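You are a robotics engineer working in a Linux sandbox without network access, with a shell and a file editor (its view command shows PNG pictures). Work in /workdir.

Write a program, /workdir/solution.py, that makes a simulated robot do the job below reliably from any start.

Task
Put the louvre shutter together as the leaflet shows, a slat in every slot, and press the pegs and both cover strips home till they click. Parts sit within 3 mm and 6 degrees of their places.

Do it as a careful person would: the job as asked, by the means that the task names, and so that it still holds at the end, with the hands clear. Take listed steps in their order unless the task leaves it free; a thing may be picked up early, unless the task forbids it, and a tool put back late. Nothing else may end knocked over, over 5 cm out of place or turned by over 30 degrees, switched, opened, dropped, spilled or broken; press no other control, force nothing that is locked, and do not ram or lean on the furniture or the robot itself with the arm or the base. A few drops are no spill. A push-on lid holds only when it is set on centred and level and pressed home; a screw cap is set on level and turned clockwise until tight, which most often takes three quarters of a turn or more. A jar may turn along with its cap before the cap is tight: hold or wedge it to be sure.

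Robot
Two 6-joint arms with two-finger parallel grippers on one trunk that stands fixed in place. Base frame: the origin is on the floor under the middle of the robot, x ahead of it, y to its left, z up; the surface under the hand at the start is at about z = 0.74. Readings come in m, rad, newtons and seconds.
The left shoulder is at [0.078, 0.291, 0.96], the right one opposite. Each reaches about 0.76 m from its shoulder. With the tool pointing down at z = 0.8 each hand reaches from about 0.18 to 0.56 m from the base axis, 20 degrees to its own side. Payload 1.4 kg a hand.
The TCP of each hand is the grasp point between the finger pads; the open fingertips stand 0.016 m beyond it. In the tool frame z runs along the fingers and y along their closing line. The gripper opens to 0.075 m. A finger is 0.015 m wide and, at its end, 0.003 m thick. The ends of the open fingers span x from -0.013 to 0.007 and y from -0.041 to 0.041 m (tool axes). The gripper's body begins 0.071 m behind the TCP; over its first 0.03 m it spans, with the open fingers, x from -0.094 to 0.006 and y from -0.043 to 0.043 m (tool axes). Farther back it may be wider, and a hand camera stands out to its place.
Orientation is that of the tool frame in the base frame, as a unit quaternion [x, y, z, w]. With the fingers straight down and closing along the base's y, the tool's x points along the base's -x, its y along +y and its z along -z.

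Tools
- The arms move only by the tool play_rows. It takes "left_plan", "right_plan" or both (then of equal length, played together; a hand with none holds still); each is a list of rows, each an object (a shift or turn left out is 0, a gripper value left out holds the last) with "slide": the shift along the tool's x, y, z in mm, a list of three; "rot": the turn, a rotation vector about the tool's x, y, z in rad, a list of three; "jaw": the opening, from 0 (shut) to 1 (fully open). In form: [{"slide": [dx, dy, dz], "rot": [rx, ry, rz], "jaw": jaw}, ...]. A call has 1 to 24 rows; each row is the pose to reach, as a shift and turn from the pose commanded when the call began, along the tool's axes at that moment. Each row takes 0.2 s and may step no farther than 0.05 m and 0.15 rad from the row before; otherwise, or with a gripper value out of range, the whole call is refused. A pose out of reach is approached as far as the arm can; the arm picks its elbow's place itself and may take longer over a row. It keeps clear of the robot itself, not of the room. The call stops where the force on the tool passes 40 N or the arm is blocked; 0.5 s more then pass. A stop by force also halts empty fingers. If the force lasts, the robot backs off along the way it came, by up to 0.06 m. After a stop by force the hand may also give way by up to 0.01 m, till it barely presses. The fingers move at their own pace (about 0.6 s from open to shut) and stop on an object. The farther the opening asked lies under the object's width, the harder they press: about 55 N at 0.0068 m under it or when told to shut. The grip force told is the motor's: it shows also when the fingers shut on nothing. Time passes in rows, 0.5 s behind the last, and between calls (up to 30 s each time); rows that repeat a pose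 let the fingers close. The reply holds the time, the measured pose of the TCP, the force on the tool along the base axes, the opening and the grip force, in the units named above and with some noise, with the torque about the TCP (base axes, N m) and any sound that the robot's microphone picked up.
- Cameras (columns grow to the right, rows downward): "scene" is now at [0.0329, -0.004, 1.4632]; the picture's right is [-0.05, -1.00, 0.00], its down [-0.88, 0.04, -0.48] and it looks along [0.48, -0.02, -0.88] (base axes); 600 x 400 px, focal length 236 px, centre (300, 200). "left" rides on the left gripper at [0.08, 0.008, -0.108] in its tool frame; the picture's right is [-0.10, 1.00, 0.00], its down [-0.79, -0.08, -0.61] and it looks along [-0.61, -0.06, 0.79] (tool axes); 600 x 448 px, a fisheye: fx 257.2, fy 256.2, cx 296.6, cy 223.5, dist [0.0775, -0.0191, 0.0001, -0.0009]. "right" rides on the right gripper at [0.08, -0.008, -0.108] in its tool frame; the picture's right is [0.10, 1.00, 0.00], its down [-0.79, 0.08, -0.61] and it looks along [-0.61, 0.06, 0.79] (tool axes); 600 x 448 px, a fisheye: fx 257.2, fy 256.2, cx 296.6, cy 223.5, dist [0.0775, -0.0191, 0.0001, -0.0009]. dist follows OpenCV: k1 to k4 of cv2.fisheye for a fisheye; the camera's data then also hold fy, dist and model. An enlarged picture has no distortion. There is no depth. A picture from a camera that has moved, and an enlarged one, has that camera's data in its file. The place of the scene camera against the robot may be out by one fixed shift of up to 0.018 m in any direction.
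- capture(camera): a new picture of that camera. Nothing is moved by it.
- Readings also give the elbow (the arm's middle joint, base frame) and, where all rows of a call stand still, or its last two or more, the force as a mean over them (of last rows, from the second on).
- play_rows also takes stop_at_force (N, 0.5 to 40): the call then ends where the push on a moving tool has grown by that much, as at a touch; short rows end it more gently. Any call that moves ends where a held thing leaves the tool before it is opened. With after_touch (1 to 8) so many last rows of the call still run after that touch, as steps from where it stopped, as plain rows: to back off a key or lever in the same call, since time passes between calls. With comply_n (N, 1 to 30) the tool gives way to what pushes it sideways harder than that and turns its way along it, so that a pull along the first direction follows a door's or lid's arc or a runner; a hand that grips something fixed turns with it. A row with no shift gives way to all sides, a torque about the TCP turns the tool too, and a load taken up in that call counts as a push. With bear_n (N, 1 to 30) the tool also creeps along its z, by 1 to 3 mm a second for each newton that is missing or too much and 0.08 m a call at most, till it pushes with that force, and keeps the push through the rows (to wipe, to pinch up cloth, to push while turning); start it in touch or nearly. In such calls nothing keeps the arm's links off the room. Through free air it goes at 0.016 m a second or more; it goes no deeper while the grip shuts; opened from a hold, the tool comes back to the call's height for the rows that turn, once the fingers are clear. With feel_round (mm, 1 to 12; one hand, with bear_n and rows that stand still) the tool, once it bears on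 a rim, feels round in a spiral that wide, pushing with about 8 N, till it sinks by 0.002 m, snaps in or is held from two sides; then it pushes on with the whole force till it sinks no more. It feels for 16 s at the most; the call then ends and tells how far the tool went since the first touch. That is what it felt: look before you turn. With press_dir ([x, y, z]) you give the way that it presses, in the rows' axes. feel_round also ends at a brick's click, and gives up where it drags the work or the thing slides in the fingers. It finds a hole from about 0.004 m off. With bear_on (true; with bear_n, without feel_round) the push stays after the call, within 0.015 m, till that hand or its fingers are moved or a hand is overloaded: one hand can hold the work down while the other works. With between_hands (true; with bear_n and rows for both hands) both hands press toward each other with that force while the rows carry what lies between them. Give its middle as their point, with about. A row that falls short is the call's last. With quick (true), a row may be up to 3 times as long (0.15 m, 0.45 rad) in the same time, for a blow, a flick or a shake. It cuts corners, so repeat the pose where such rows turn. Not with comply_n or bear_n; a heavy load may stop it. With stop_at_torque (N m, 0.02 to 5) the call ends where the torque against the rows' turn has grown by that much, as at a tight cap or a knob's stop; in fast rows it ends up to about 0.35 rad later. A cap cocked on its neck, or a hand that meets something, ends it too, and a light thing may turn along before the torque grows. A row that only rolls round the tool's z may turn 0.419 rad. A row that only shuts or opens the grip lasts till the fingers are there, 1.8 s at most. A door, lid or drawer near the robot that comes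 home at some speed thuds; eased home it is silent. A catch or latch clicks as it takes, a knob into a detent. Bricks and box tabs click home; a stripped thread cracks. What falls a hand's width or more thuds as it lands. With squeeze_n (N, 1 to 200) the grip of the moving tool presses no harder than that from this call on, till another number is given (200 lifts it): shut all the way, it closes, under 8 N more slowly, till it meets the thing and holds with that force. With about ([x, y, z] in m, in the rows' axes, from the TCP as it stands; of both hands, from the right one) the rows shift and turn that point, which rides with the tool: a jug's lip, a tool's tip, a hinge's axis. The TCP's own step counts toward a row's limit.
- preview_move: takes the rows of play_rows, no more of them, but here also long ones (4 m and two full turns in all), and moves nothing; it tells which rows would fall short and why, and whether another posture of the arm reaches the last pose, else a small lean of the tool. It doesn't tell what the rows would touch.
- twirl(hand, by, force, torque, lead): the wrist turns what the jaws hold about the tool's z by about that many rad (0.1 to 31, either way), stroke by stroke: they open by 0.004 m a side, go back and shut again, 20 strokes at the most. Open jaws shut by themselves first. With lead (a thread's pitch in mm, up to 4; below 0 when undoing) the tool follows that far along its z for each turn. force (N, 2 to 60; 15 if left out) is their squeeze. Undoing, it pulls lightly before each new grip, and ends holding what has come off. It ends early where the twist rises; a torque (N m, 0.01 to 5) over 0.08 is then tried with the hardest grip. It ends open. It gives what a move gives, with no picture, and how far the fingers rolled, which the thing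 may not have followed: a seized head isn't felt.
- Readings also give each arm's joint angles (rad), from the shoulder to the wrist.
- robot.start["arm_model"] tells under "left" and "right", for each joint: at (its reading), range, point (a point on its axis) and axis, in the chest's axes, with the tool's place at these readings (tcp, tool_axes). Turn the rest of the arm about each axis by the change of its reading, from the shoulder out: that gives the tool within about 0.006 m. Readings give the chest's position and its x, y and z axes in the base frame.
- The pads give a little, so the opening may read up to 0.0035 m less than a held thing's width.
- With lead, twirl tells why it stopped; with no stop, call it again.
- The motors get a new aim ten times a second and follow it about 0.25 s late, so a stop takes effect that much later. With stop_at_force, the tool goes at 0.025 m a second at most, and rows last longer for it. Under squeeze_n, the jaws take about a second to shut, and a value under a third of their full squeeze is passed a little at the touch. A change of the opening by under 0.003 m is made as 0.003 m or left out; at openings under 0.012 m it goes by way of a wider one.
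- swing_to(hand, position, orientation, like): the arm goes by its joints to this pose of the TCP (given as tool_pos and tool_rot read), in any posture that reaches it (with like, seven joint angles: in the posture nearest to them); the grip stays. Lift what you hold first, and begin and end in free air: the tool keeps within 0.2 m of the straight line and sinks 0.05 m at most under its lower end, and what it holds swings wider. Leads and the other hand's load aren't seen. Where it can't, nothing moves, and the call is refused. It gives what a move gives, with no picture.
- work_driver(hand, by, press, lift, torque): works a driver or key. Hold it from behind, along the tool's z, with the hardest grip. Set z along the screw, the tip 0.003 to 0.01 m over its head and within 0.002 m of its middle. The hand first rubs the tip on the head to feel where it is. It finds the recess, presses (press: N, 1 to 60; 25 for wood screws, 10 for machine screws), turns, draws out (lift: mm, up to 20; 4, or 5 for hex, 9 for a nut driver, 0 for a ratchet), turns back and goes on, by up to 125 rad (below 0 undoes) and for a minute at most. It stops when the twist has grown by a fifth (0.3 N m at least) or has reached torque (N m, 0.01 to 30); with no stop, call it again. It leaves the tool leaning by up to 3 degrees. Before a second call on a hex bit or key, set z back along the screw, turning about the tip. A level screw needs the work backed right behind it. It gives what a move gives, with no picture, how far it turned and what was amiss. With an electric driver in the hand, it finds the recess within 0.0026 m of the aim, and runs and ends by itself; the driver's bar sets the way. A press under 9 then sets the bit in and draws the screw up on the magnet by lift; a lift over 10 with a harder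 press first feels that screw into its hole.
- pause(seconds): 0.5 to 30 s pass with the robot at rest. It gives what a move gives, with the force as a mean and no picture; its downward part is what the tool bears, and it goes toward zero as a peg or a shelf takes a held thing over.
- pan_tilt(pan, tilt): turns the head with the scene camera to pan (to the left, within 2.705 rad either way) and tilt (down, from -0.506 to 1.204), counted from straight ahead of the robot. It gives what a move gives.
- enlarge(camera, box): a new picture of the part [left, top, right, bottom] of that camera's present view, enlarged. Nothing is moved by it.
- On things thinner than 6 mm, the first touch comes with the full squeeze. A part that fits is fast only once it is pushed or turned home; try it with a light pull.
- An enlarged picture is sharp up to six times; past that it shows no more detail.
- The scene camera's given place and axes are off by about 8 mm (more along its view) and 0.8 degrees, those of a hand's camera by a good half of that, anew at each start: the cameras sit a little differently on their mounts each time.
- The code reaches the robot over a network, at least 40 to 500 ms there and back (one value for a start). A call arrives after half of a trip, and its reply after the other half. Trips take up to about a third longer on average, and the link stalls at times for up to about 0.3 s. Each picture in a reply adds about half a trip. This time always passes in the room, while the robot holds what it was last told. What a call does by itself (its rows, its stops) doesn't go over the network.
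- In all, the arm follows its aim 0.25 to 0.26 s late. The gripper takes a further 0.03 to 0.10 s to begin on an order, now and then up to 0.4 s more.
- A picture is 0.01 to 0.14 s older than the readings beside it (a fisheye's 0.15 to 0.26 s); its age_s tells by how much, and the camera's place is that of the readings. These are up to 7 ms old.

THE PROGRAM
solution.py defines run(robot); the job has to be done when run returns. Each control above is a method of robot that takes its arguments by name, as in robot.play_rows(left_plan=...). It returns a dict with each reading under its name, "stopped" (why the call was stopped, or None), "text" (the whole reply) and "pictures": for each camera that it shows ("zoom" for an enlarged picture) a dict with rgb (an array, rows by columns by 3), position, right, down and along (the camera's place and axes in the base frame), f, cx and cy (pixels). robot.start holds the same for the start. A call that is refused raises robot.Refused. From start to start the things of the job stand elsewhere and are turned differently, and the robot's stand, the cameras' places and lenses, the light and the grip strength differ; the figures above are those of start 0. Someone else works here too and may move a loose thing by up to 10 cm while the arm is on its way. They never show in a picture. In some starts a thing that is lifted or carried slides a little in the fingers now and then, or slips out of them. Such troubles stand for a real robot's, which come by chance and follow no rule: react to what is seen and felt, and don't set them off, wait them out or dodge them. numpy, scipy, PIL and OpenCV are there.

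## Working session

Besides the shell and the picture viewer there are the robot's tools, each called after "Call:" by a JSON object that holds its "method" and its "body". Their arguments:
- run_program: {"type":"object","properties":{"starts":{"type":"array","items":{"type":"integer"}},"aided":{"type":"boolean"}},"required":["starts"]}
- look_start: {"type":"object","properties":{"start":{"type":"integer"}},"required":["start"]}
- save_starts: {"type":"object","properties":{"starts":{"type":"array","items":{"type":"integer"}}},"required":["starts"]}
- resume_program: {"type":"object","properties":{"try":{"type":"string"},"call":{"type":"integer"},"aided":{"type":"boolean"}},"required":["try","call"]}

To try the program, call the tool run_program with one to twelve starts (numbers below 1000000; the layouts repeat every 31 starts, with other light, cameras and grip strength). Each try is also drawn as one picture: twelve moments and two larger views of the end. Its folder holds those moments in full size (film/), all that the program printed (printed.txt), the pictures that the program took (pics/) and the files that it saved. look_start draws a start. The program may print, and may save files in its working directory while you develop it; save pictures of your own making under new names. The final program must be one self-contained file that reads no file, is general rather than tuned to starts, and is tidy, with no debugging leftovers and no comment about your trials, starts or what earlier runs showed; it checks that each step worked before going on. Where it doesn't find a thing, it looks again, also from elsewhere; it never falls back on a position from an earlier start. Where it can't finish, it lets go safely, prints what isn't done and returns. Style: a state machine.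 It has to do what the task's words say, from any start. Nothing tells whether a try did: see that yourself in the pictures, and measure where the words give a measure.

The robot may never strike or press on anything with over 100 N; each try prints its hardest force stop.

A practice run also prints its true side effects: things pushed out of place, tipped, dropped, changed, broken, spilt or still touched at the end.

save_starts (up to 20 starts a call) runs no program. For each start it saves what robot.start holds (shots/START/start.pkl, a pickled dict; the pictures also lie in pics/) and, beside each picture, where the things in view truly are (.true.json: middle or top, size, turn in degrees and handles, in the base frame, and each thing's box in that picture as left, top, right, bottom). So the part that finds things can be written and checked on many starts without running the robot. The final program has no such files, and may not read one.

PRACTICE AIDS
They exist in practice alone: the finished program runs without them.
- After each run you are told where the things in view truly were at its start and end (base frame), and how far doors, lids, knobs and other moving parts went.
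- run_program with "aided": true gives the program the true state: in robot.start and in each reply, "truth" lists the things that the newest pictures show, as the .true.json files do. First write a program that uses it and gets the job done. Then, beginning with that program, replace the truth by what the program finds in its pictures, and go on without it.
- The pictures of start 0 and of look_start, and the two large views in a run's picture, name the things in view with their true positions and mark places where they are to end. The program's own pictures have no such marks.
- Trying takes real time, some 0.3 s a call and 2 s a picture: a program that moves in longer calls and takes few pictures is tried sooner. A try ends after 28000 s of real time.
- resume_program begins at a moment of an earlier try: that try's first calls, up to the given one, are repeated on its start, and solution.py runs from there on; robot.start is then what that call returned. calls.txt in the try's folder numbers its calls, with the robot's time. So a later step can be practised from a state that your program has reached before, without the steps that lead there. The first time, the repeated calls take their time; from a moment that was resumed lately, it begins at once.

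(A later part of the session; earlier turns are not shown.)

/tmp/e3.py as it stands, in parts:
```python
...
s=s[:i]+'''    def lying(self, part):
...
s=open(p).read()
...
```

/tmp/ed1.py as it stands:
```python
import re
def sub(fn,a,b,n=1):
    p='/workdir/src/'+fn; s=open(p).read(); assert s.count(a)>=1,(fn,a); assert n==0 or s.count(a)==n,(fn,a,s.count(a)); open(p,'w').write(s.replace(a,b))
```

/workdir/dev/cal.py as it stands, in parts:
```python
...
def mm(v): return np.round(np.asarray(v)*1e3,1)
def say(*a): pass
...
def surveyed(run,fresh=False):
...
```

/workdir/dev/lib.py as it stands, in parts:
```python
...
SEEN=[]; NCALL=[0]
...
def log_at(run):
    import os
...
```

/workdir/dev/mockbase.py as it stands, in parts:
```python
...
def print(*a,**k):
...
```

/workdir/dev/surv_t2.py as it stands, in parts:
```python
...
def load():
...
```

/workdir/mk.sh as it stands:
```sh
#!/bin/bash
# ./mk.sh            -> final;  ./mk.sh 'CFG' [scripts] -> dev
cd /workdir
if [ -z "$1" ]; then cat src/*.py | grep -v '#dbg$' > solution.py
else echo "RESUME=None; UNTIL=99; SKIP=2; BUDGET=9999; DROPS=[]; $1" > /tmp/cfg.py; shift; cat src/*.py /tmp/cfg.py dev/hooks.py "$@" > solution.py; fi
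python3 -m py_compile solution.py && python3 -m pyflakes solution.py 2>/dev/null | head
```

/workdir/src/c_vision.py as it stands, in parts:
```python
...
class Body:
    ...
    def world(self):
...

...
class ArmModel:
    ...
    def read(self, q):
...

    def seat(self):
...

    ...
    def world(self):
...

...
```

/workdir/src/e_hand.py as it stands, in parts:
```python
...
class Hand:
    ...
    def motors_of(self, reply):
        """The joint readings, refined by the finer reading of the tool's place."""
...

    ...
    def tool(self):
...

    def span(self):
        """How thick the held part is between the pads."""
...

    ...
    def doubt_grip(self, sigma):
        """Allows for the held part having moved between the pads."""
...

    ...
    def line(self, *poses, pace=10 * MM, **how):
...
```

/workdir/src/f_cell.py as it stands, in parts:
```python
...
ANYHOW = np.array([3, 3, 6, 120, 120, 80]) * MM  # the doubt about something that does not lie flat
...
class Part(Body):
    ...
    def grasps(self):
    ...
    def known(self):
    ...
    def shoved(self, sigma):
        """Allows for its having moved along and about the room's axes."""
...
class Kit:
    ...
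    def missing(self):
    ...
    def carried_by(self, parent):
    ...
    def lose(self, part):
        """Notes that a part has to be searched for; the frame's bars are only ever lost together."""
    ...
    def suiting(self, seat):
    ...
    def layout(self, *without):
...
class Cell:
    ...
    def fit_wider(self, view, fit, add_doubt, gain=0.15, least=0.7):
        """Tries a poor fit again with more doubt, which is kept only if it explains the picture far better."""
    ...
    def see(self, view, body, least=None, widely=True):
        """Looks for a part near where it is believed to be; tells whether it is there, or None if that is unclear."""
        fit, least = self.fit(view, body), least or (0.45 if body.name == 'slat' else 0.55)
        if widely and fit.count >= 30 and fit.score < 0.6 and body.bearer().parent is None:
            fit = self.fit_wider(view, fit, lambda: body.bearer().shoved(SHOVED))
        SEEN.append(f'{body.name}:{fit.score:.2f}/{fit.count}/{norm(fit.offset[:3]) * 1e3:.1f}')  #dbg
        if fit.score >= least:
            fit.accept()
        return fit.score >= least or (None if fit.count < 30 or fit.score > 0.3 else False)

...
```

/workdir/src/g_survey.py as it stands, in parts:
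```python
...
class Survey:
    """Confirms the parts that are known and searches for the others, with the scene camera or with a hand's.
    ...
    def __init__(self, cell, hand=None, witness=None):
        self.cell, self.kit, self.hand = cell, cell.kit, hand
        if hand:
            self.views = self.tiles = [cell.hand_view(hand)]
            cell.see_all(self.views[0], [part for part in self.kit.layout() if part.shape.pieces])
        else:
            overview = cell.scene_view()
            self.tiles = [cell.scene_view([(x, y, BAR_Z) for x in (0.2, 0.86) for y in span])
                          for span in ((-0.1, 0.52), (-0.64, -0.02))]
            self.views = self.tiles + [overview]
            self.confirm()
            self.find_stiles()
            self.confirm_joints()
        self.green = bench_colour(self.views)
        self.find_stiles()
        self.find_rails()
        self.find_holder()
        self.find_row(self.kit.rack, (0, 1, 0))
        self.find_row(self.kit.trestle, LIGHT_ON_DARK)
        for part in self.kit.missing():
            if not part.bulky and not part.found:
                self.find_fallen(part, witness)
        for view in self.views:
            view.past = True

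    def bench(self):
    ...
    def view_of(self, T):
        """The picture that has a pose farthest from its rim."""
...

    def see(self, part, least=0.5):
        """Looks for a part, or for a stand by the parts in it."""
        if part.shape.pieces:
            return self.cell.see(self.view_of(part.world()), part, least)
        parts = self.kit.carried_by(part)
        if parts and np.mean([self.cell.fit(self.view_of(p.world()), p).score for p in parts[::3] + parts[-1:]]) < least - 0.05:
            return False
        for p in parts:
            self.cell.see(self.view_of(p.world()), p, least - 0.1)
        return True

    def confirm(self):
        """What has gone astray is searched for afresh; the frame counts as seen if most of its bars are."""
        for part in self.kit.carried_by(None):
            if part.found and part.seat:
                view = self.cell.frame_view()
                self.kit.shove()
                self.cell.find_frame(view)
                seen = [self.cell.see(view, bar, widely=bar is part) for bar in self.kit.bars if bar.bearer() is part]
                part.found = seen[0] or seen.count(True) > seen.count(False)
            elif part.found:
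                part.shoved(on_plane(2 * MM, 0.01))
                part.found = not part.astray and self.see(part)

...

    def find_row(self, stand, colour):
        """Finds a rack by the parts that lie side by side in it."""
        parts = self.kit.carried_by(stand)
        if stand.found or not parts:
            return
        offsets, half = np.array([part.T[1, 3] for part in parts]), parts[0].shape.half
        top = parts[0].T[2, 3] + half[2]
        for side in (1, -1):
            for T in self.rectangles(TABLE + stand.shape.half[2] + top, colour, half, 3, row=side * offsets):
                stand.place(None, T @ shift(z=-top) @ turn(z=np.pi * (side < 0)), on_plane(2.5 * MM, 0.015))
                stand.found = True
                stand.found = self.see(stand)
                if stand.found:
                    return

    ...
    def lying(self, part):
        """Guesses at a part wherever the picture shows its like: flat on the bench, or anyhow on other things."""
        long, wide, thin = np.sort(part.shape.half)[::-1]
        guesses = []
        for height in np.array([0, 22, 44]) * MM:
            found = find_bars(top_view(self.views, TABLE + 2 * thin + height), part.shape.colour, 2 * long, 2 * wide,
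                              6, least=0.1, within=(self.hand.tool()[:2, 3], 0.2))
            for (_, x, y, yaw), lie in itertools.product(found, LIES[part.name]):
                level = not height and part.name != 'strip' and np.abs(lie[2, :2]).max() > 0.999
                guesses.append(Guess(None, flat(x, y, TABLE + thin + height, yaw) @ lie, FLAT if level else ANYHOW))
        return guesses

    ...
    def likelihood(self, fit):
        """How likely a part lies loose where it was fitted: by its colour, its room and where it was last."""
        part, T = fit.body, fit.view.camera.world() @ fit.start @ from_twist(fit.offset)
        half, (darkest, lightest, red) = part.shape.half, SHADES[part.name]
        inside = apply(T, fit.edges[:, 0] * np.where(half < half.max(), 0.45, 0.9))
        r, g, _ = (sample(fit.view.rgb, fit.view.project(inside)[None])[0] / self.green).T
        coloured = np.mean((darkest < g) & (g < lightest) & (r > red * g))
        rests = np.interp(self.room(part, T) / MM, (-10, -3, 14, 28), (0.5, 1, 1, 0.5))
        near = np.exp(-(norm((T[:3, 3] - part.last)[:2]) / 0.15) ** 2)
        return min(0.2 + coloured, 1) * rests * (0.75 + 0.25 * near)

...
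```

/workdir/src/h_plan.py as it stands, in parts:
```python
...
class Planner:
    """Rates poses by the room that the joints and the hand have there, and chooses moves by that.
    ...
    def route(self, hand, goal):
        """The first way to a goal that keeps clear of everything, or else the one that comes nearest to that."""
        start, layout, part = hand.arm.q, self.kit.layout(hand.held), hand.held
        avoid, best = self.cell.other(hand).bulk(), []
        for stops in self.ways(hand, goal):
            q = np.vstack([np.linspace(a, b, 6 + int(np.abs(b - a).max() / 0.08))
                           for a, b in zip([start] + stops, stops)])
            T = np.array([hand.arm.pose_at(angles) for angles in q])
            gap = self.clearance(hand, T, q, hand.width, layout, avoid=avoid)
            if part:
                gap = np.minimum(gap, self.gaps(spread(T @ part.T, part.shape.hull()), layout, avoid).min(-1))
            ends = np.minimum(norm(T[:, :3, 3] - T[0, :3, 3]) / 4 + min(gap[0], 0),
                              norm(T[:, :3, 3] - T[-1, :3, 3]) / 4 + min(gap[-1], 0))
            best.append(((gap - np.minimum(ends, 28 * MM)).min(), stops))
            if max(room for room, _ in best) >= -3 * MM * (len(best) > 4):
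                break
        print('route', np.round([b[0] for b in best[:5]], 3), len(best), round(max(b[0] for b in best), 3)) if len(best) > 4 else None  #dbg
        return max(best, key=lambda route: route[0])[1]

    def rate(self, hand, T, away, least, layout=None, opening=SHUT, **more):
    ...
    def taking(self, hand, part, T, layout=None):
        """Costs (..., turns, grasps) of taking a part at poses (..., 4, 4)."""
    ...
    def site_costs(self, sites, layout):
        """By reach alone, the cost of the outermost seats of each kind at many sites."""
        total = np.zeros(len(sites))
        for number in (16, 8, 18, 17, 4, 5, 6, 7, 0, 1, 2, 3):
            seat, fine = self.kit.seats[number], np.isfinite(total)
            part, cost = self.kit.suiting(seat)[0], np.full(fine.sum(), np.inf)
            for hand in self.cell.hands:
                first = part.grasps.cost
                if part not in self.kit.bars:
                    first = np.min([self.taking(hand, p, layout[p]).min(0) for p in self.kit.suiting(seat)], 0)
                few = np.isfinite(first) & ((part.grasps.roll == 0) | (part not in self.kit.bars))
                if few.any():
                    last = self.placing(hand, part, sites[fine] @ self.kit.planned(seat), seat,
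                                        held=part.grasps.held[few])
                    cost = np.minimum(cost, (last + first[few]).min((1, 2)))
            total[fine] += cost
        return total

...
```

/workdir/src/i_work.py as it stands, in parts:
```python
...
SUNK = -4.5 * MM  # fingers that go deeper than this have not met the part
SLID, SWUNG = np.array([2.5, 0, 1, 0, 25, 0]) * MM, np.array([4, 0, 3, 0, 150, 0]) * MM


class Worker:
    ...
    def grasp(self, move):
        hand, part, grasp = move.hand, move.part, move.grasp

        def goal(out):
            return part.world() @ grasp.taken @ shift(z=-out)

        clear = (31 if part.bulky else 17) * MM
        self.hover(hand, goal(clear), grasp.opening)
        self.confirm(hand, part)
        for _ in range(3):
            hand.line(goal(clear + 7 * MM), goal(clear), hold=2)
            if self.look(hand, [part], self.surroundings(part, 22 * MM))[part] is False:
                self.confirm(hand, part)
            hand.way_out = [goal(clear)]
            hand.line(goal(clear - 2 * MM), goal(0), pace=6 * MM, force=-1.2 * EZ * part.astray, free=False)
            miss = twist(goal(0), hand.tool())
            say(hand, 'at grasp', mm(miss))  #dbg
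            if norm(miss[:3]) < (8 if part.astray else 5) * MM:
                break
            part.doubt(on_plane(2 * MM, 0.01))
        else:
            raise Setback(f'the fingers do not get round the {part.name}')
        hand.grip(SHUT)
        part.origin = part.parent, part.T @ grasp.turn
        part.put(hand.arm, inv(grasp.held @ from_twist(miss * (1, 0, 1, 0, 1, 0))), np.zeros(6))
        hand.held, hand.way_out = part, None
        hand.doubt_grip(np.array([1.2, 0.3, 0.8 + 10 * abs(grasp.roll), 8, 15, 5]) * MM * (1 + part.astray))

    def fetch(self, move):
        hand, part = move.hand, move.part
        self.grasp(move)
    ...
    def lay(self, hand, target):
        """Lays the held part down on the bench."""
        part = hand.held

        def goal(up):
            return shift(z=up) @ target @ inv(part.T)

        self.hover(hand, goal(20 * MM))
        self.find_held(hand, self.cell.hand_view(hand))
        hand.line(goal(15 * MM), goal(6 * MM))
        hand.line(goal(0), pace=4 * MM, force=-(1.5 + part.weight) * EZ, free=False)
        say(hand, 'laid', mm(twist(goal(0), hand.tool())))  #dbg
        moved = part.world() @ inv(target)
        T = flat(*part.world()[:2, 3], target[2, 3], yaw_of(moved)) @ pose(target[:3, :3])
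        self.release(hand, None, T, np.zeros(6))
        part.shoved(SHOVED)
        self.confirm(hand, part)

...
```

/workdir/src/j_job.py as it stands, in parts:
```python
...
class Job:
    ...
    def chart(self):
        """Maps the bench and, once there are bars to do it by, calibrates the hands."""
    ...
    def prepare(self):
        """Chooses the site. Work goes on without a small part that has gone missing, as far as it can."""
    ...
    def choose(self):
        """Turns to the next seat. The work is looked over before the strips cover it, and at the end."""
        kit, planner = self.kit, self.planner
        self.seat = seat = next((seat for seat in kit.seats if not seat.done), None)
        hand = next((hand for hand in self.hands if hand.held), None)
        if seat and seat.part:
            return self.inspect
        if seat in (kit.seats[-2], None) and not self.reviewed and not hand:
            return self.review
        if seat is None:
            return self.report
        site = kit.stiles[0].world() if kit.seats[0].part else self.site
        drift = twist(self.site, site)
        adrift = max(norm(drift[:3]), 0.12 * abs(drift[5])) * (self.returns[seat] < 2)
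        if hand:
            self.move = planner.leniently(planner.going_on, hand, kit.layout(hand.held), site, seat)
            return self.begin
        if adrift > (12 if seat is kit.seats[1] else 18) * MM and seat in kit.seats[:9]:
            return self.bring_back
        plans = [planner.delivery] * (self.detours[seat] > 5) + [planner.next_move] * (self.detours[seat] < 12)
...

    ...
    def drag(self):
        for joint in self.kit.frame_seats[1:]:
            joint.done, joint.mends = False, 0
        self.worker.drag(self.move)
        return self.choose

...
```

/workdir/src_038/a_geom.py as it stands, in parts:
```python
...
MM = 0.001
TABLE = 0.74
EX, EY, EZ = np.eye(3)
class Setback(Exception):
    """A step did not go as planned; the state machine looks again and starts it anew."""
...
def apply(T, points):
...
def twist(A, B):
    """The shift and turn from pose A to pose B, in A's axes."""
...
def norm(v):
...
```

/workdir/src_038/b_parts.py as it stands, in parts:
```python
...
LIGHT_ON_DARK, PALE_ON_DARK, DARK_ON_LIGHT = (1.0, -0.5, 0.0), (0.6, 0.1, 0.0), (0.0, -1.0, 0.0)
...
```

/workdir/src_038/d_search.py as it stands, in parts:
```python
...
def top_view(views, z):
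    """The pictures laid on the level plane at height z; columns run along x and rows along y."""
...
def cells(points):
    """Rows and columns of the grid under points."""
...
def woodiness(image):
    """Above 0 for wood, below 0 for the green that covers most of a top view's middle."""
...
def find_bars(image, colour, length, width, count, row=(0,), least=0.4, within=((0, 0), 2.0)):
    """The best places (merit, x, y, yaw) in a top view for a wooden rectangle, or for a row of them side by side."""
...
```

View /tmp/a.png

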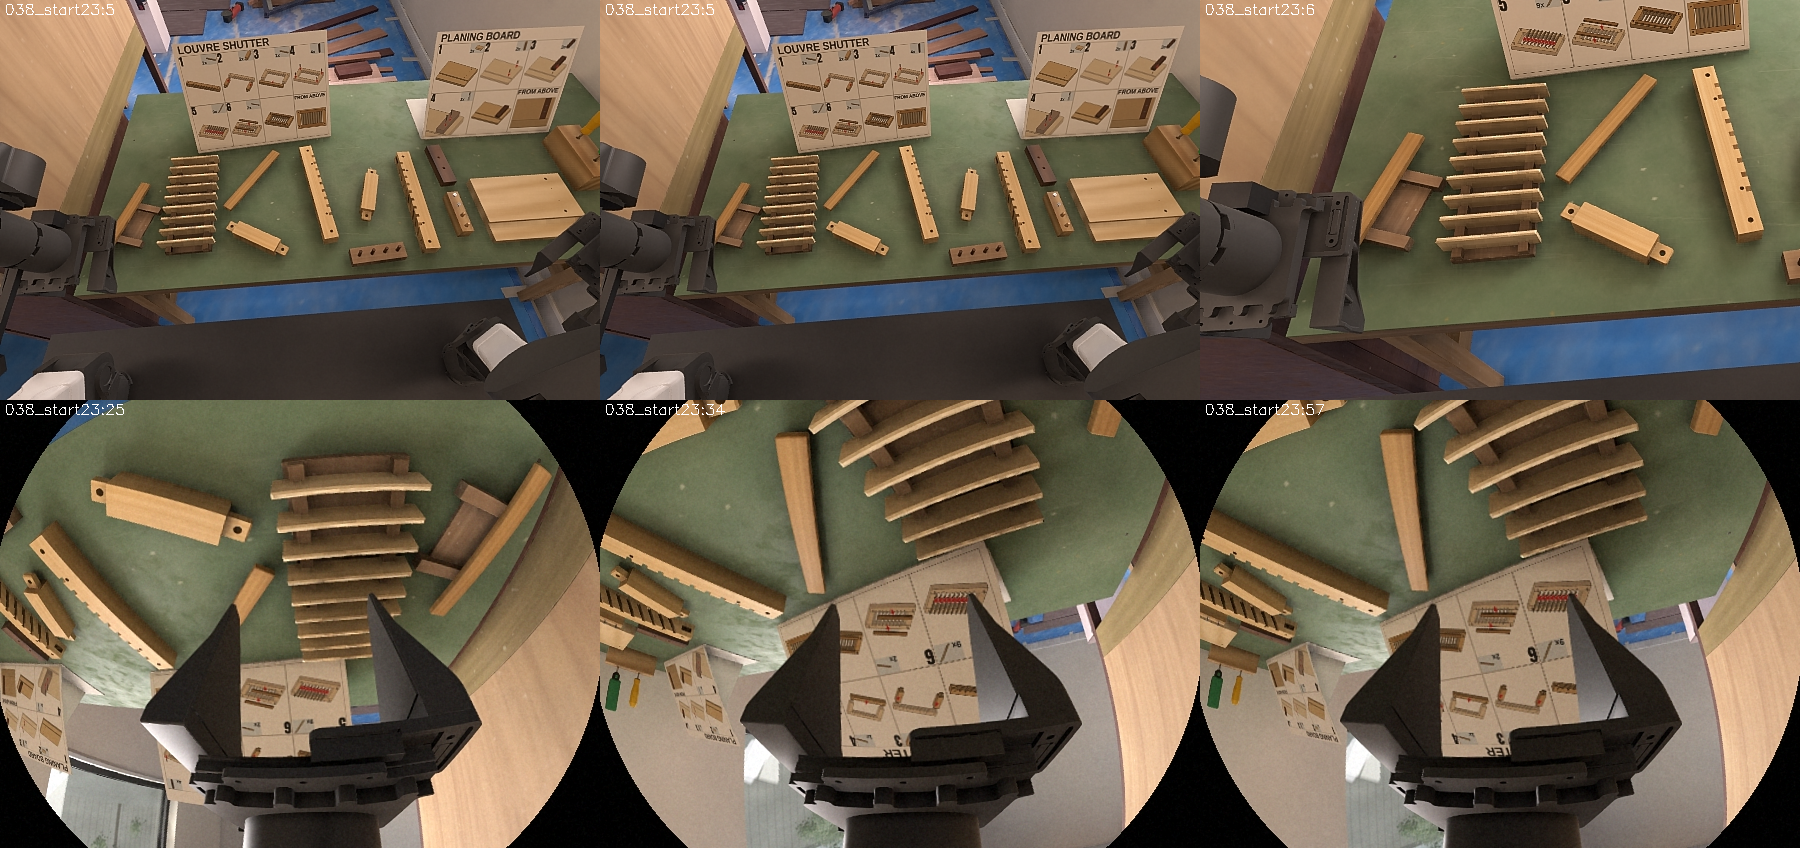

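```bash
cd /workdir; cp -r src src_ctx19; cat > /tmp/e19.py <<'EOF'
exec(open('/tmp/ed1.py').read())
# 1
sub('h_plan.py','''        return max(best, key=lambda route: route[0])[1]
''','''        room, stops = max(best, key=lambda route: route[0])
        if room < -35 * MM and part and part.bulky and len(part.failures) < 2:
            raise Setback(f'there is no way for the {part.name} as it is held')
        return stops
''')
sub('i_work.py','''        hand.line(goal(15 * MM), goal(6 * MM))
        hand.line(goal(0), pace=4 * MM, force=-(1.5 + part.weight) * EZ, free=False)
        say(hand, 'laid', mm(twist(goal(0), hand.tool())))  #dbg
''','''        hand.way_out = [goal(20 * MM)]
        hand.line(goal(15 * MM), goal(6 * MM))
        hand.line(goal(0), pace=4 * MM, force=-(1.5 + part.weight) * EZ, free=False)
        say(hand, 'laid', mm(twist(goal(0), hand.tool())))  #dbg
        if (hand.tool() - goal(0))[2, 3] > 10 * MM:
            raise Setback(f'the {part.name} has come down on something')
''')
# 2
sub('g_survey.py','''        self.find_row(self.kit.trestle, LIGHT_ON_DARK)
''','''        self.find_row(self.kit.trestle, LIGHT_ON_DARK)
        self.find_row(self.kit.trestle, LIGHT_ON_DARK, count=1)
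''')
sub('g_survey.py','''    def see(self, part, least=0.5):
        """Looks for a part, or for a stand by the parts in it."""
        if part.shape.pieces:
            return self.cell.see(self.view_of(part.world()), part, least)
        parts = self.kit.carried_by(part)
        if parts and np.mean([self.cell.fit(self.view_of(p.world()), p).score for p in parts[::3] + parts[-1:]]) < least - 0.05:
            return False
        for p in parts:
            self.cell.see(self.view_of(p.world()), p, least - 0.1)
        return True
''','''    def see(self, part, least=0.5):
        if part.shape.pieces:
            return self.cell.see(self.view_of(part.world()), part, least)
        return self.see_row(part, self.kit.carried_by(part), least - 0.05)

    def see_row(self, stand, witnesses, least):
        """Looks for a rack by some of the parts in it; those that are then not seen there are lost."""
        fits = [self.cell.fit(self.view_of(part.world()), part) for part in witnesses[::3] + witnesses[-1:]]
        SEEN.append('row:' + ','.join(f'{fit.score:.2f}/{fit.count}' for fit in fits))  #dbg
        if fits and np.average([fit.score for fit in fits], weights=[fit.count + 1 for fit in fits]) < least:
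            return False
        for part in self.kit.carried_by(stand):
            if self.see(part, 0.4) is False:
                self.kit.lose(part)
        return True
''')
sub('g_survey.py','''    def find_row(self, stand, colour):
        """Finds a rack by the parts that lie side by side in it."""
        parts = self.kit.carried_by(stand)
        if stand.found or not parts:
            return
''','''    def find_row(self, stand, colour, count=None):
        """Finds a rack by the parts that lie side by side in it, or by a few of them and by its wood."""
        parts = self.kit.carried_by(stand)[:count]
        if stand.found or not parts:
            return
        wood = woodiness(top_view(self.views, TABLE + 5 * MM)) > 0
        floor = np.array([(x, y, 0) for x in np.linspace(-0.8, 0.8, 9) for y in np.linspace(-0.8, 0.8, 9)])
''')
sub('g_survey.py','''                stand.found = True
                stand.found = self.see(stand)
''','''                wooden = wood[cells(apply(stand.world(), floor * stand.shape.half))].mean() > 0.8
                SEEN.append(f'wood:{wood[cells(apply(stand.world(), floor * stand.shape.half))].mean():.2f}')  #dbg
                stand.found = True
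                stand.found = wooden and self.see_row(stand, parts, 0.65 if count or self.hand else 0.45)
''')
sub('g_survey.py','''        """What has gone astray is searched for afresh; the frame counts as seen if most of its bars are."""
        for part''','''        """A stray that is wanted now is searched for afresh; the frame counts as seen if most of its bars are."""
        wanted = next((seat.name for seat in self.kit.seats if not seat.done), None)
        for part''')
sub('g_survey.py','''part.found = not part.astray and self.see(part)''','''part.found = not (part.astray and part.name == wanted) and self.see(part)''')
sub('g_survey.py','''        guesses = []
        for height in np.array([0, 22, 44]) * MM:
            found = find_bars(top_view(self.views, TABLE + 2 * thin + height), part.shape.colour, 2 * long, 2 * wide,
''','''        guesses = []
        for height in np.array([0, 22, 44]) * MM + 8 * MM * (part.name == 'strip'):
            found = find_bars(top_view(self.views, TABLE + 2 * thin + height), part.shape.colour, 2 * long, 2 * wide,
''')
sub('g_survey.py','''level = not height and part.name != 'strip' and np.abs''','''level = not height and np.abs''')
sub('h_plan.py','''            part, cost = self.kit.suiting(seat)[0], np.full(fine.sum(), np.inf)
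            for hand in self.cell.hands:
                first = part.grasps.cost
                if part not in self.kit.bars:
                    first = np.min([self.taking(hand, p, layout[p]).min(0) for p in self.kit.suiting(seat)], 0)
''','''            parts = [part for part in self.kit.suiting(seat) if part in layout and not part.astray]
            if not parts:
                continue
            part, cost = parts[0], np.full(fine.sum(), np.inf)
            for hand in self.cell.hands:
                first = part.grasps.cost
                if part not in self.kit.bars:
                    first = np.min([self.taking(hand, p, layout[p]).min(0) for p in parts], 0)
''')
# 3
sub('f_cell.py','''        if widely and fit.count >= 30 and fit.score < 0.6 and''','''        if widely and body.astray and body.parent is None and fit.score < 0.8:
            fit = self.fit_wider(view, fit, lambda: body.shoved(ANYHOW), 0.1)
        if widely and fit.count >= 30 and fit.score < 0.6 and''')
sub('i_work.py','''        hand.doubt_grip(np.array([1.2, 0.3, 0.8 + 10 * abs(grasp.roll), 8, 15, 5]) * MM * (1 + part.astray))
''','''        hand.doubt_grip(np.array([1.2, 0.3, 0.8 + 10 * abs(grasp.roll), 8, 15, 5]) * MM * (1 + part.astray))
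        if part.astray and part.name == 'strip' and hand.width > hand.span() - 0.3 * MM:
            hand.doubt_grip(COCKED)
''')
sub('i_work.py','''SLID, SWUNG = np.array([2.5, 0, 1, 0, 25, 0]) * MM, np.array([4, 0, 3, 0, 150, 0]) * MM
''','''SLID, SWUNG, COCKED = np.array([(2.5, 0, 1, 0, 25, 0), (4, 0, 3, 0, 150, 0), (0, 0, 2, 250, 0, 0)]) * MM
''')
# 4
sub('j_job.py','''        adrift = max(norm(drift[:3]), 0.12 * abs(drift[5])) * (self.returns[seat] < 2)
''','''        movable = self.returns[seat] < 2 and seat in kit.seats[:9] and any(
            part.known() and not part.seat for part in kit.suiting(seat))
        adrift = max(norm(drift[:3]), 0.12 * abs(drift[5])) * movable
''')
sub('j_job.py',''' else 18) * MM and seat in kit.seats[:9]:''',''' else 18) * MM:''')
sub('j_job.py','''        for joint in self.kit.frame_seats[1:]:
            joint.done''','''        for joint in self.kit.frame_seats[1:] * (not all(seat.done for seat in self.kit.peg_seats)):
            joint.done''')
EOF
python3 /tmp/e19.py; grep -n "adrift > " src/j_job.py; sed -i 's/if s\[:4\] not in (.slat.,.peg:.)/if s[:4] not in ("slat","peg:")/' dev/cal.py; (timeout 550 python3 dev/cal.py -f 038_start23 038_start29 038_start21 038_start24 2>&1 | grep -v "^    R" | cut -c1-500 > /tmp/c1.txt &) ; timeout 550 python3 dev/cal.py -f 038_start19 038_start20 038_start25 038_start27 2>&1 | grep -v "^    R" | cut -c1-500; sleep 15; cat /tmp/c1.txt
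```

```text
99:        if adrift > (12 if seat is kit.seats[1] else 18) * MM:
## 038_start19 36 s stile:0.87/463/16.1 stile:0.88/463/6.0 stile:0.89/463/4.5 stile:0.94/434/4.6 stile:0.89/463/0.1 rail:0.89/260/0.3 rail:0.89/262/1.3 peg holder:0.86/188/3.6 wood:0.98 row:0.89/176,0.89/176,0.85/173,0.88/173 wood:0.93 row:0.90/176,0.89/176 strip:0.90/176/4.1 strip:0.90/176/1.6 []
    shift [-12.2 -17.1] yaw -19 scale 1 bars [2.4 3.3 0.6 1.1] rest 0.7 max 31.2 cam z -6 tilt [1.2 4.1]
12 calibrate together:0.81/904 stile:0.96/383/1.8 stile:0.76/261/2.2 rail:0.77/203/0.2 rail:0.76/129/0.9
16 calibrate together:0.83/1197 stile:0.80/390/0.5 stile:0.88/392/1.7 rail:0.92/249/0.2 rail:0.88/191/0.5
    shift [-13.4 -14.8] yaw -18 scale -1 bars [2.2 1.8 0.2 0.4] rest 0.8 max 30.6 cam z -8 tilt [4.1 4.7]
## 038_start20 36 s stile:0.92/463/12.8 stile:0.95/463/2.2 stile:0.94/463/0.9 stile:0.89/418/2.6 stile:0.88/451/3.6 rail:0.93/258/2.0 rail:0.82/258/2.5 peg holder:0.97/188/1.7 wood:0.95 row:0.85/176,0.76/176,0.73/173,0.83/173 wood:0.91 row:0.83/159,0.97/176 strip:0.83/159/3.8 strip:0.97/176/0.7 []
    shift [ 9.4 -1.5] yaw 15 scale -2 bars [0.4 1.4 0.3 0.6] rest 0.6 max 31.6 cam z 9 tilt [-2.1 10.2]
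12 calibrate together:0.77/988 stile:0.86/299/0.9 stile:0.76/257/1.9 rail:0.84/252/0.4 rail:0.66/214/0.8
16 calibrate together:0.80/1147 stile:0.88/427/2.1 rail:0.77/258/0.3 rail:0.75/250/4.0 stile:0.84/229/0.7
    shift [10.1 -3. ] yaw 14 scale 0 bars [0.  0.2 0.3 0.3] rest 0.5 max 32.0 cam z 11 tilt [-3.9 10.2]
## 038_start25 34 s stile:0.86/463/23.0 stile:0.90/463/1.4 stile:0.88/463/10.5 stile:0.89/463/5.8 rail:0.92/258/1.0 rail:0.82/255/3.0 peg holder:0.96/187/2.0 wood:1.00 row:0.70/176,0.83/176,0.88/173,0.76/173 wood:1.00 row:0.86/176,0.85/176 strip:0.86/176/2.6 strip:0.85/176/1.6 []
    shift [  7.3 -11.8] yaw 3 scale 2 bars [1.2 2.4 0.7 1.1] rest 1.1 max 56.7 cam z 20 tilt [3.5 9.9]
12 calibrate together:0.69/968 stile:0.62/323/0.5 rail:0.82/247/5.0 stile:0.80/265/0.6 wider0.58>0.58 rail:0.58/201/0.4
16 calibrate together:0.75/1232 stile:0.89/351/2.7 stile:0.83/363/3.4 rail:0.89/252/2.6 rail:0.83/180/0.3
    shift [  8.8 -12.1] yaw 2 scale 3 bars [1.  1.9 0.7 0.8] rest 1.2 max 56.6 cam z 19 tilt [3.1 8.1]
## 038_start27 32 s stile:0.92/463/21.0 stile:0.92/463/2.6 stile:0.94/463/7.1 stile:0.96/451/5.9 stile:0.95/451/5.4 rail:0.86/257/3.3 rail:0.90/263/1.3 peg holder:0.96/188/3.0 wood:1.00 row:0.69/176,0.83/176,0.69/176,0.83/173 wood:0.96 row:0.93/176,0.97/176 strip:0.93/176/2.4 strip:0.97/176/1.6 []
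    shift [-10.7 -10.9] yaw 13 scale 0 bars [1.1 2.  0.4 0.3] rest 0.8 max 33.8 cam z 9 tilt [1.7 3.7]
12 calibrate together:0.72/977 stile:0.70/359/2.2 stile:0.89/276/0.6 rail:0.77/198/2.1 rail:0.64/163/0.5
16 calibrate together:0.77/1087 stile:0.88/358/2.6 stile:0.94/273/2.7 rail:0.91/206/1.3 rail:0.79/167/0.2
    shift [ -9.3 -11.9] yaw 12 scale 2 bars [0.6 1.2 0.3 0.6] rest 0.9 max 34.0 cam z 9 tilt [0.4 2.5]
## 038_start23 48 s stile:0.95/463/4.2 stile:0.97/463/3.5 stile:0.93/463/1.9 stile:0.97/463/2.4 rail:0.87/263/2.2 rail:0.75/256/1.2 peg holder:0.97/188/2.7 wood:0.98 row:0.70/176,0.85/176,0.85/176,0.84/176 wood:0.93 row:0.56/73,0.13/30 wood:1.00 row:0.27/35,0.50/35 wood:0.93 row:0.13/30,0.56/72 wood:1.00 row:0.49/35,0.26/35 wood:0.22 wood:0.44 wood:0.56 wood:0.43 wood:0.44 wood:0.44 ['strip', 'strip']
    shift [4.3 6.1] yaw 7 scale 1 bars [0.5 0.3 0.2 0.4] rest 0.3 max 0.9 cam z -4 tilt [1.6 4.6]
12 calibrate together:0.85/1043 stile:0.96/300/1.2 stile:0.83/270/1.0 rail:0.89/251/0.6 rail:0.73/250/0.2
16 calibrate together:0.89/1185 stile:0.94/376/1.0 stile:0.92/360/1.1 rail:0.87/249/1.2 rail:0.90/215/0.2
    shift [4.5 5.6] yaw 6 scale 2 bars [0.3 0.9 0.4 0.6] rest 0.6 max 1.1 cam z -3 tilt [0.8 5.1]
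## 038_start29 32 s stile:0.92/451/13.2 stile:0.94/451/3.3 stile:0.94/463/2.6 stile:0.92/463/1.8 rail:0.90/263/5.2 rail:0.89/264/3.1 peg holder:0.94/188/1.5 wood:1.00 row:0.81/179,0.83/176,0.82/176,0.85/173 wood:0.85 row:0.00/0,0.97/81 strip:0.00/0/0.0 strip:0.97/81/1.2 []
    shift [ 2.7 21.9] yaw 3 scale 0 bars [0.6 0.7 0.4 0.6] rest 0.5 max 31.8 cam z -9 tilt [-3.   6.6]
12 calibrate together:0.80/1109 stile:0.90/414/1.0 stile:0.75/395/1.7 rail:0.83/203/0.4 rail:0.87/130/0.2
16 calibrate together:0.83/873 stile:0.93/415/1.1 rail:0.76/252/0.5 stile:0.90/255/0.8 rail:0.85/25/0.0
    shift [ 2.1 21.1] yaw 3 scale 0 bars [0.5 0.6 0.2 0.4] rest 0.5 max 31.7 cam z -9 tilt [-4.   7.2]
## 038_start21 34 s stile:0.92/463/9.9 stile:0.94/463/0.5 stile:0.94/463/1.2 stile:0.86/463/2.3 stile:0.82/463/0.2 rail:0.92/262/3.4 rail:0.83/257/1.9 peg holder:0.94/188/1.6 wood:0.90 row:0.66/176,0.79/176,0.88/176,0.76/173 wood:0.99 row:0.90/176,0.83/176 strip:0.90/176/3.0 strip:0.84/176/2.2 []
    shift [  6.4 -10.9] yaw 9 scale 2 bars [1.2 1.7 1.8 0.1] rest 0.8 max 32.5 cam z 10 tilt [4.1 5.1]
12 calibrate together:0.78/950 stile:0.91/411/0.6 rail:0.72/262/2.6 rail:0.84/235/0.4 stile:0.72/47/0.4
16 calibrate together:0.90/873 stile:0.93/253/1.0 stile:0.92/317/3.8 rail:0.95/240/0.1 rail:0.85/154/0.0
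    shift [  6.6 -11. ] yaw 8 scale 3 bars [1.2 1.8 0.2 0.1] rest 0.8 max 32.6 cam z 10 tilt [4.1 5.3]
## 038_start24 32 s stile:0.93/463/0.9 stile:0.95/463/1.8 stile:0.95/463/0.5 stile:0.95/427/0.8 stile:0.97/451/2.2 rail:0.89/262/3.2 rail:0.94/263/1.9 peg holder:0.97/188/2.3 wood:1.00 row:0.87/176,0.86/176,0.82/176,0.82/173 wood:0.90 row:0.80/67,0.89/148 strip:0.80/67/3.0 strip:0.87/138/0.5 []
    shift [-14.5  12.7] yaw -10 scale 1 bars [1.5 0.9 0.5 0.6] rest 0.6 max 0.9 cam z -1 tilt [-0.3  1.4]
12 calibrate together:0.78/1041 stile:0.89/350/0.8 rail:0.77/260/1.2 stile:0.68/241/0.6 rail:0.80/251/0.5
16 calibrate together:0.87/1066 stile:0.92/328/0.4 stile:0.88/261/4.0 rail:0.94/247/0.2 rail:0.88/250/1.0
    shift [-14.1  12.7] yaw -10 scale 2 bars [1.7 1.1 0.5 0.8] rest 0.6 max 1.0 cam z -1 tilt [-0.3  1. ]
```

```bash
cd /workdir; cat > dev/t19.py <<'EOF'
import sys; sys.argv=sys.argv[:1]; __name__='x'
exec(open('/workdir/dev/cal.py').read())
run='038_start23'; j=surveyed(run); j.chart(); L=log_at(run); C=pickle.load(open(f'/workdir/runs/{run}/calls.pkl','rb'))
for n in (21,25,28,30,34,37):
    l=L[n]; c=[c for c in C if c['n']<n][-1]
    for h in j.hands:
        h.aim=h.motors_of(c['r']); h.read(c['r'])
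    j.cell.picture=lambda cam,box=None,l=l: l['pic']
    SEEN.clear(); t=time.time(); Survey(j.cell,j.cell.left if l['cam']=='left' else j.cell.right,j.scene)
    print(n,round(time.time()-t),[s for s in SEEN if s[:4] not in('slat','peg:','stil','rail')],'missing',[p.name for p in j.kit.missing()],[(p.astray,mm(p.world()[:3,3]),p.world()[2,:3].round(2)) for p in j.kit.strips])
    if not j.kit.missing(): break
j.planner=Planner(j.cell,j.scene.bench()); t=time.time(); print(j.prepare(),time.time()-t)
EOF
timeout 550 python3 dev/t19.py 2>&1 | cut -c1-600
```

```text
12 calibrate together:0.85/1043 stile:0.96/300/1.2 stile:0.83/270/1.0 rail:0.89/251/0.6 rail:0.73/250/0.2
16 calibrate together:0.89/1185 stile:0.94/376/1.0 stile:0.92/360/1.1 rail:0.87/249/1.2 rail:0.90/215/0.2
21 14 ['peg holder:0.86/188/0.2', 'wood:1.00', 'row:0.39/176,0.34/140', 'wood:0.85', 'row:0.41/77,0.28/149', 'wood:1.00', 'row:0.29/121,0.32/74', 'wood:1.00', 'row:0.33/142,0.39/176', 'wood:0.85', 'row:0.28/149,0.41/76', 'wood:1.00', 'row:0.27/86,0.29/122', 'wood:0.20', 'wood:1.00', 'row:0.90/144,0.90/144', 'strip:0.90/144/1.3', 'wider0.42>0.54', 'strip:0.42/132/3.6'] missing [] [(False, array([463.2, 421.7, 761.7]), array([ 0., -0.,  1.])), (False, array([443.7, 365.7, 760. ]), array([-0., -0.,  1.]))]
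site [ 0.444 -0.092] 111 0.024 10.1 44.3
site [ 0.476 -0.092] 131 0.028 10.6 43.8
site [ 0.444 -0.14 ] 111 0.016 10.9 40.6
site [ 0.46  -0.044] 131 0.012 11.4 45.6
site [ 0.476 -0.06 ] 151 0.02 11.5 174.9
SITE [41]
<bound method Job.choose of <x.Job object at 0x7fcb52321160>> 15.261547565460205
```

```bash
cd /workdir; cat > /tmp/e19.py <<'EOF'
exec(open('/tmp/ed1.py').read())
sub('g_survey.py','''        """Looks for a rack by some of the parts in it; those that are then not seen there are lost."""''','''        """Looks for a rack by some of the parts in it; any others, and those that are not seen there, are lost."""''')
sub('g_survey.py','''            if self.see(part, 0.4) is False:''','''            if part not in witnesses or self.see(part, 0.4) is False:''')
sub('g_survey.py','''                SEEN.append(f'wood:{wood[cells(apply(stand.world(), floor * stand.shape.half))].mean():.2f}')  #dbg
''','')
sub('g_survey.py',""".mean() > 0.8
""",""".mean() > 0.7
""")
EOF
python3 /tmp/e19.py; timeout 550 python3 dev/t19.py 2>&1 | cut -c1-600
```

```text
12 calibrate together:0.85/1043 stile:0.96/300/1.2 stile:0.83/270/1.0 rail:0.89/251/0.6 rail:0.73/250/0.2
16 calibrate together:0.89/1185 stile:0.94/376/1.0 stile:0.92/360/1.1 rail:0.87/249/1.2 rail:0.90/215/0.2
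FALLEN strip True [(0.27, 'strip rack', [445.0, 368.0, 761.0], [0.0, 0.0, 1.0]), (0.27, 0, [540.0, 69.0, 794.0], [-0.0, 0.5, 0.8]), (0.24, 0, [537.0, 64.0, 798.0], [-0.0, 0.3, 0.9]), (0.2, 0, [573.0, 124.0, 719.0], [-0.0, -0.5, 0.9]), (0.18, 0, [486.0, -102.0, 795.0], [0.0, 0.0, 1.0]), (0.18, 0, [487.0, -102.0, 794.0], [-0.1, -0.6, 0.8])]
21 34 ['peg holder:0.86/188/0.2', 'row:0.39/176,0.34/140', 'row:0.41/77,0.28/149', 'row:0.29/121,0.32/74', 'row:0.33/142,0.39/176', 'row:0.28/149,0.41/76', 'row:0.27/86,0.29/122', 'row:0.90/144,0.90/144', 'strip:0.90/144/1.3'] missing ['strip'] [(False, array([463.4, 422.6, 761.1]), array([0., 0., 1.])), (False, array([445.4, 368.4, 761. ]), array([0., 0., 1.]))]
FALLEN strip True [(0.16, 'strip rack', [445.0, 367.0, 761.0], [-0.0, -0.0, 1.0]), (0.12, 0, [564.0, 226.0, 802.0], [-0.0, 0.1, 1.0]), (0.11, 0, [393.0, 117.0, 775.0], [-0.0, -0.6, 0.8]), (0.11, 0, [470.0, 295.0, 761.0], [0.1, 0.7, 0.7]), (0.1, 0, [394.0, 120.0, 771.0], [-0.0, 0.0, 1.0]), (0.1, 0, [390.0, 123.0, 780.0], [-0.0, 0.0, 1.0])]
25 24 ['wider0.55>0.56', 'strip:0.92/155/2.0', 'peg holder:0.00/0/0.0'] missing ['strip'] [(False, array([462.5, 420.7, 761.7]), array([-0.,  0.,  1.])), (False, array([445.4, 368.4, 761. ]), array([0., 0., 1.]))]
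FALLEN strip True [(0.31, 0, [458.0, -458.0, 775.0], [0.2, -0.5, 0.8]), (0.29, 0, [458.0, -459.0, 775.0], [0.2, -0.2, 1.0]), (0.22, 0, [512.0, -461.0, 771.0], [-0.2, 0.6, 0.8]), (0.22, 0, [512.0, -463.0, 769.0], [-0.2, 0.6, 0.8]), (0.19, 0, [520.0, -468.0, 772.0], [-0.0, -0.2, 1.0]), (0.1, 0, [511.0, -458.0, 781.0], [-0.0, 0.1, 1.0])]
28 25 ['strip:0.00/0/0.0', 'peg holder:0.95/129/0.3'] missing ['strip'] [(False, array([462.6, 421.1, 761.8]), array([-0.,  0.,  1.])), (False, array([445.4, 368.4, 761. ]), array([0., 0., 1.]))]
FALLEN strip True [(0.63, 0, [572.0, 83.0, 756.0], [0.0, 0.1, 1.0]), (0.63, 0, [572.0, 83.0, 756.0], [0.0, 0.0, 1.0]), (0.47, 0, [578.0, 92.0, 751.0], [-0.0, 0.8, 0.6]), (0.47, 0, [576.0, 89.0, 753.0], [-0.0, 0.8, 0.6]), (0.36, 0, [550.0, 73.0, 775.0], [-0.0, 0.8, 0.7]), (0.28, 0, [537.0, 64.0, 788.0], [-0.0, 0.5, 0.9])]
30 29 ['strip:0.89/94/1.1', 'peg holder:0.00/0/0.0', 'strip:0.99/176/0.0', 'strip:0.82/176/2.8'] missing [] [(False, array([462.6, 421. , 761.3]), array([0., 0., 1.])), (True, array([573. ,  83.5, 754.8]), array([0.01, 0.08, 1.  ]))]
site [ 0.442 -0.108] 111 0.024 10.1 44.4
site [ 0.474 -0.092] 131 0.028 10.6 43.5
site [ 0.474 -0.06 ] 151 0.02 11.4 174.8
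site [ 0.458 -0.044] 131 0.01 11.9 45.8
site [ 0.474 -0.108] 151 0.014 12.4 179.2
SITE [43]
<bound method Job.choose of <x.Job object at 0x7fdc85351160>> 19.937255382537842
```

```bash
cd /workdir; cat > /tmp/e19.py <<'EOF'
exec(open('/tmp/ed1.py').read())
sub('g_survey.py','''/ 0.15) ** 2)
''','''/ 0.15) ** 2) if part.origin else 1
''')
EOF
python3 /tmp/e19.py; (timeout 500 python3 dev/mock.py 3 > /tmp/m1.txt 2>&1 &); timeout 500 python3 dev/mock.py 8 -d > /tmp/m2.txt 2>&1; sleep 5; tail -n 4 /tmp/m1.txt /tmp/m2.txt | cut -c1-250; grep -h "Setback\|Traceback" /tmp/m1.txt /tmp/m2.txt | sort | uniq -c; ./mk.sh 'BUDGET=4800'
```

```text
==> /tmp/m1.txt <==
seat 18 t=770 n=374 insert left strip True 1.4
   inspect strip 2.1 0.0 0 0 0
seat 18 t=794 n=385 tamp left strip True 0.5
The shutter is together.

==> /tmp/m2.txt <==
seat 18 t=804 n=384 insert left strip True 1.5
   inspect strip 2.2 0.0 0 0 0
seat 18 t=831 n=396 tamp right strip True 0.5
The shutter is together.
```

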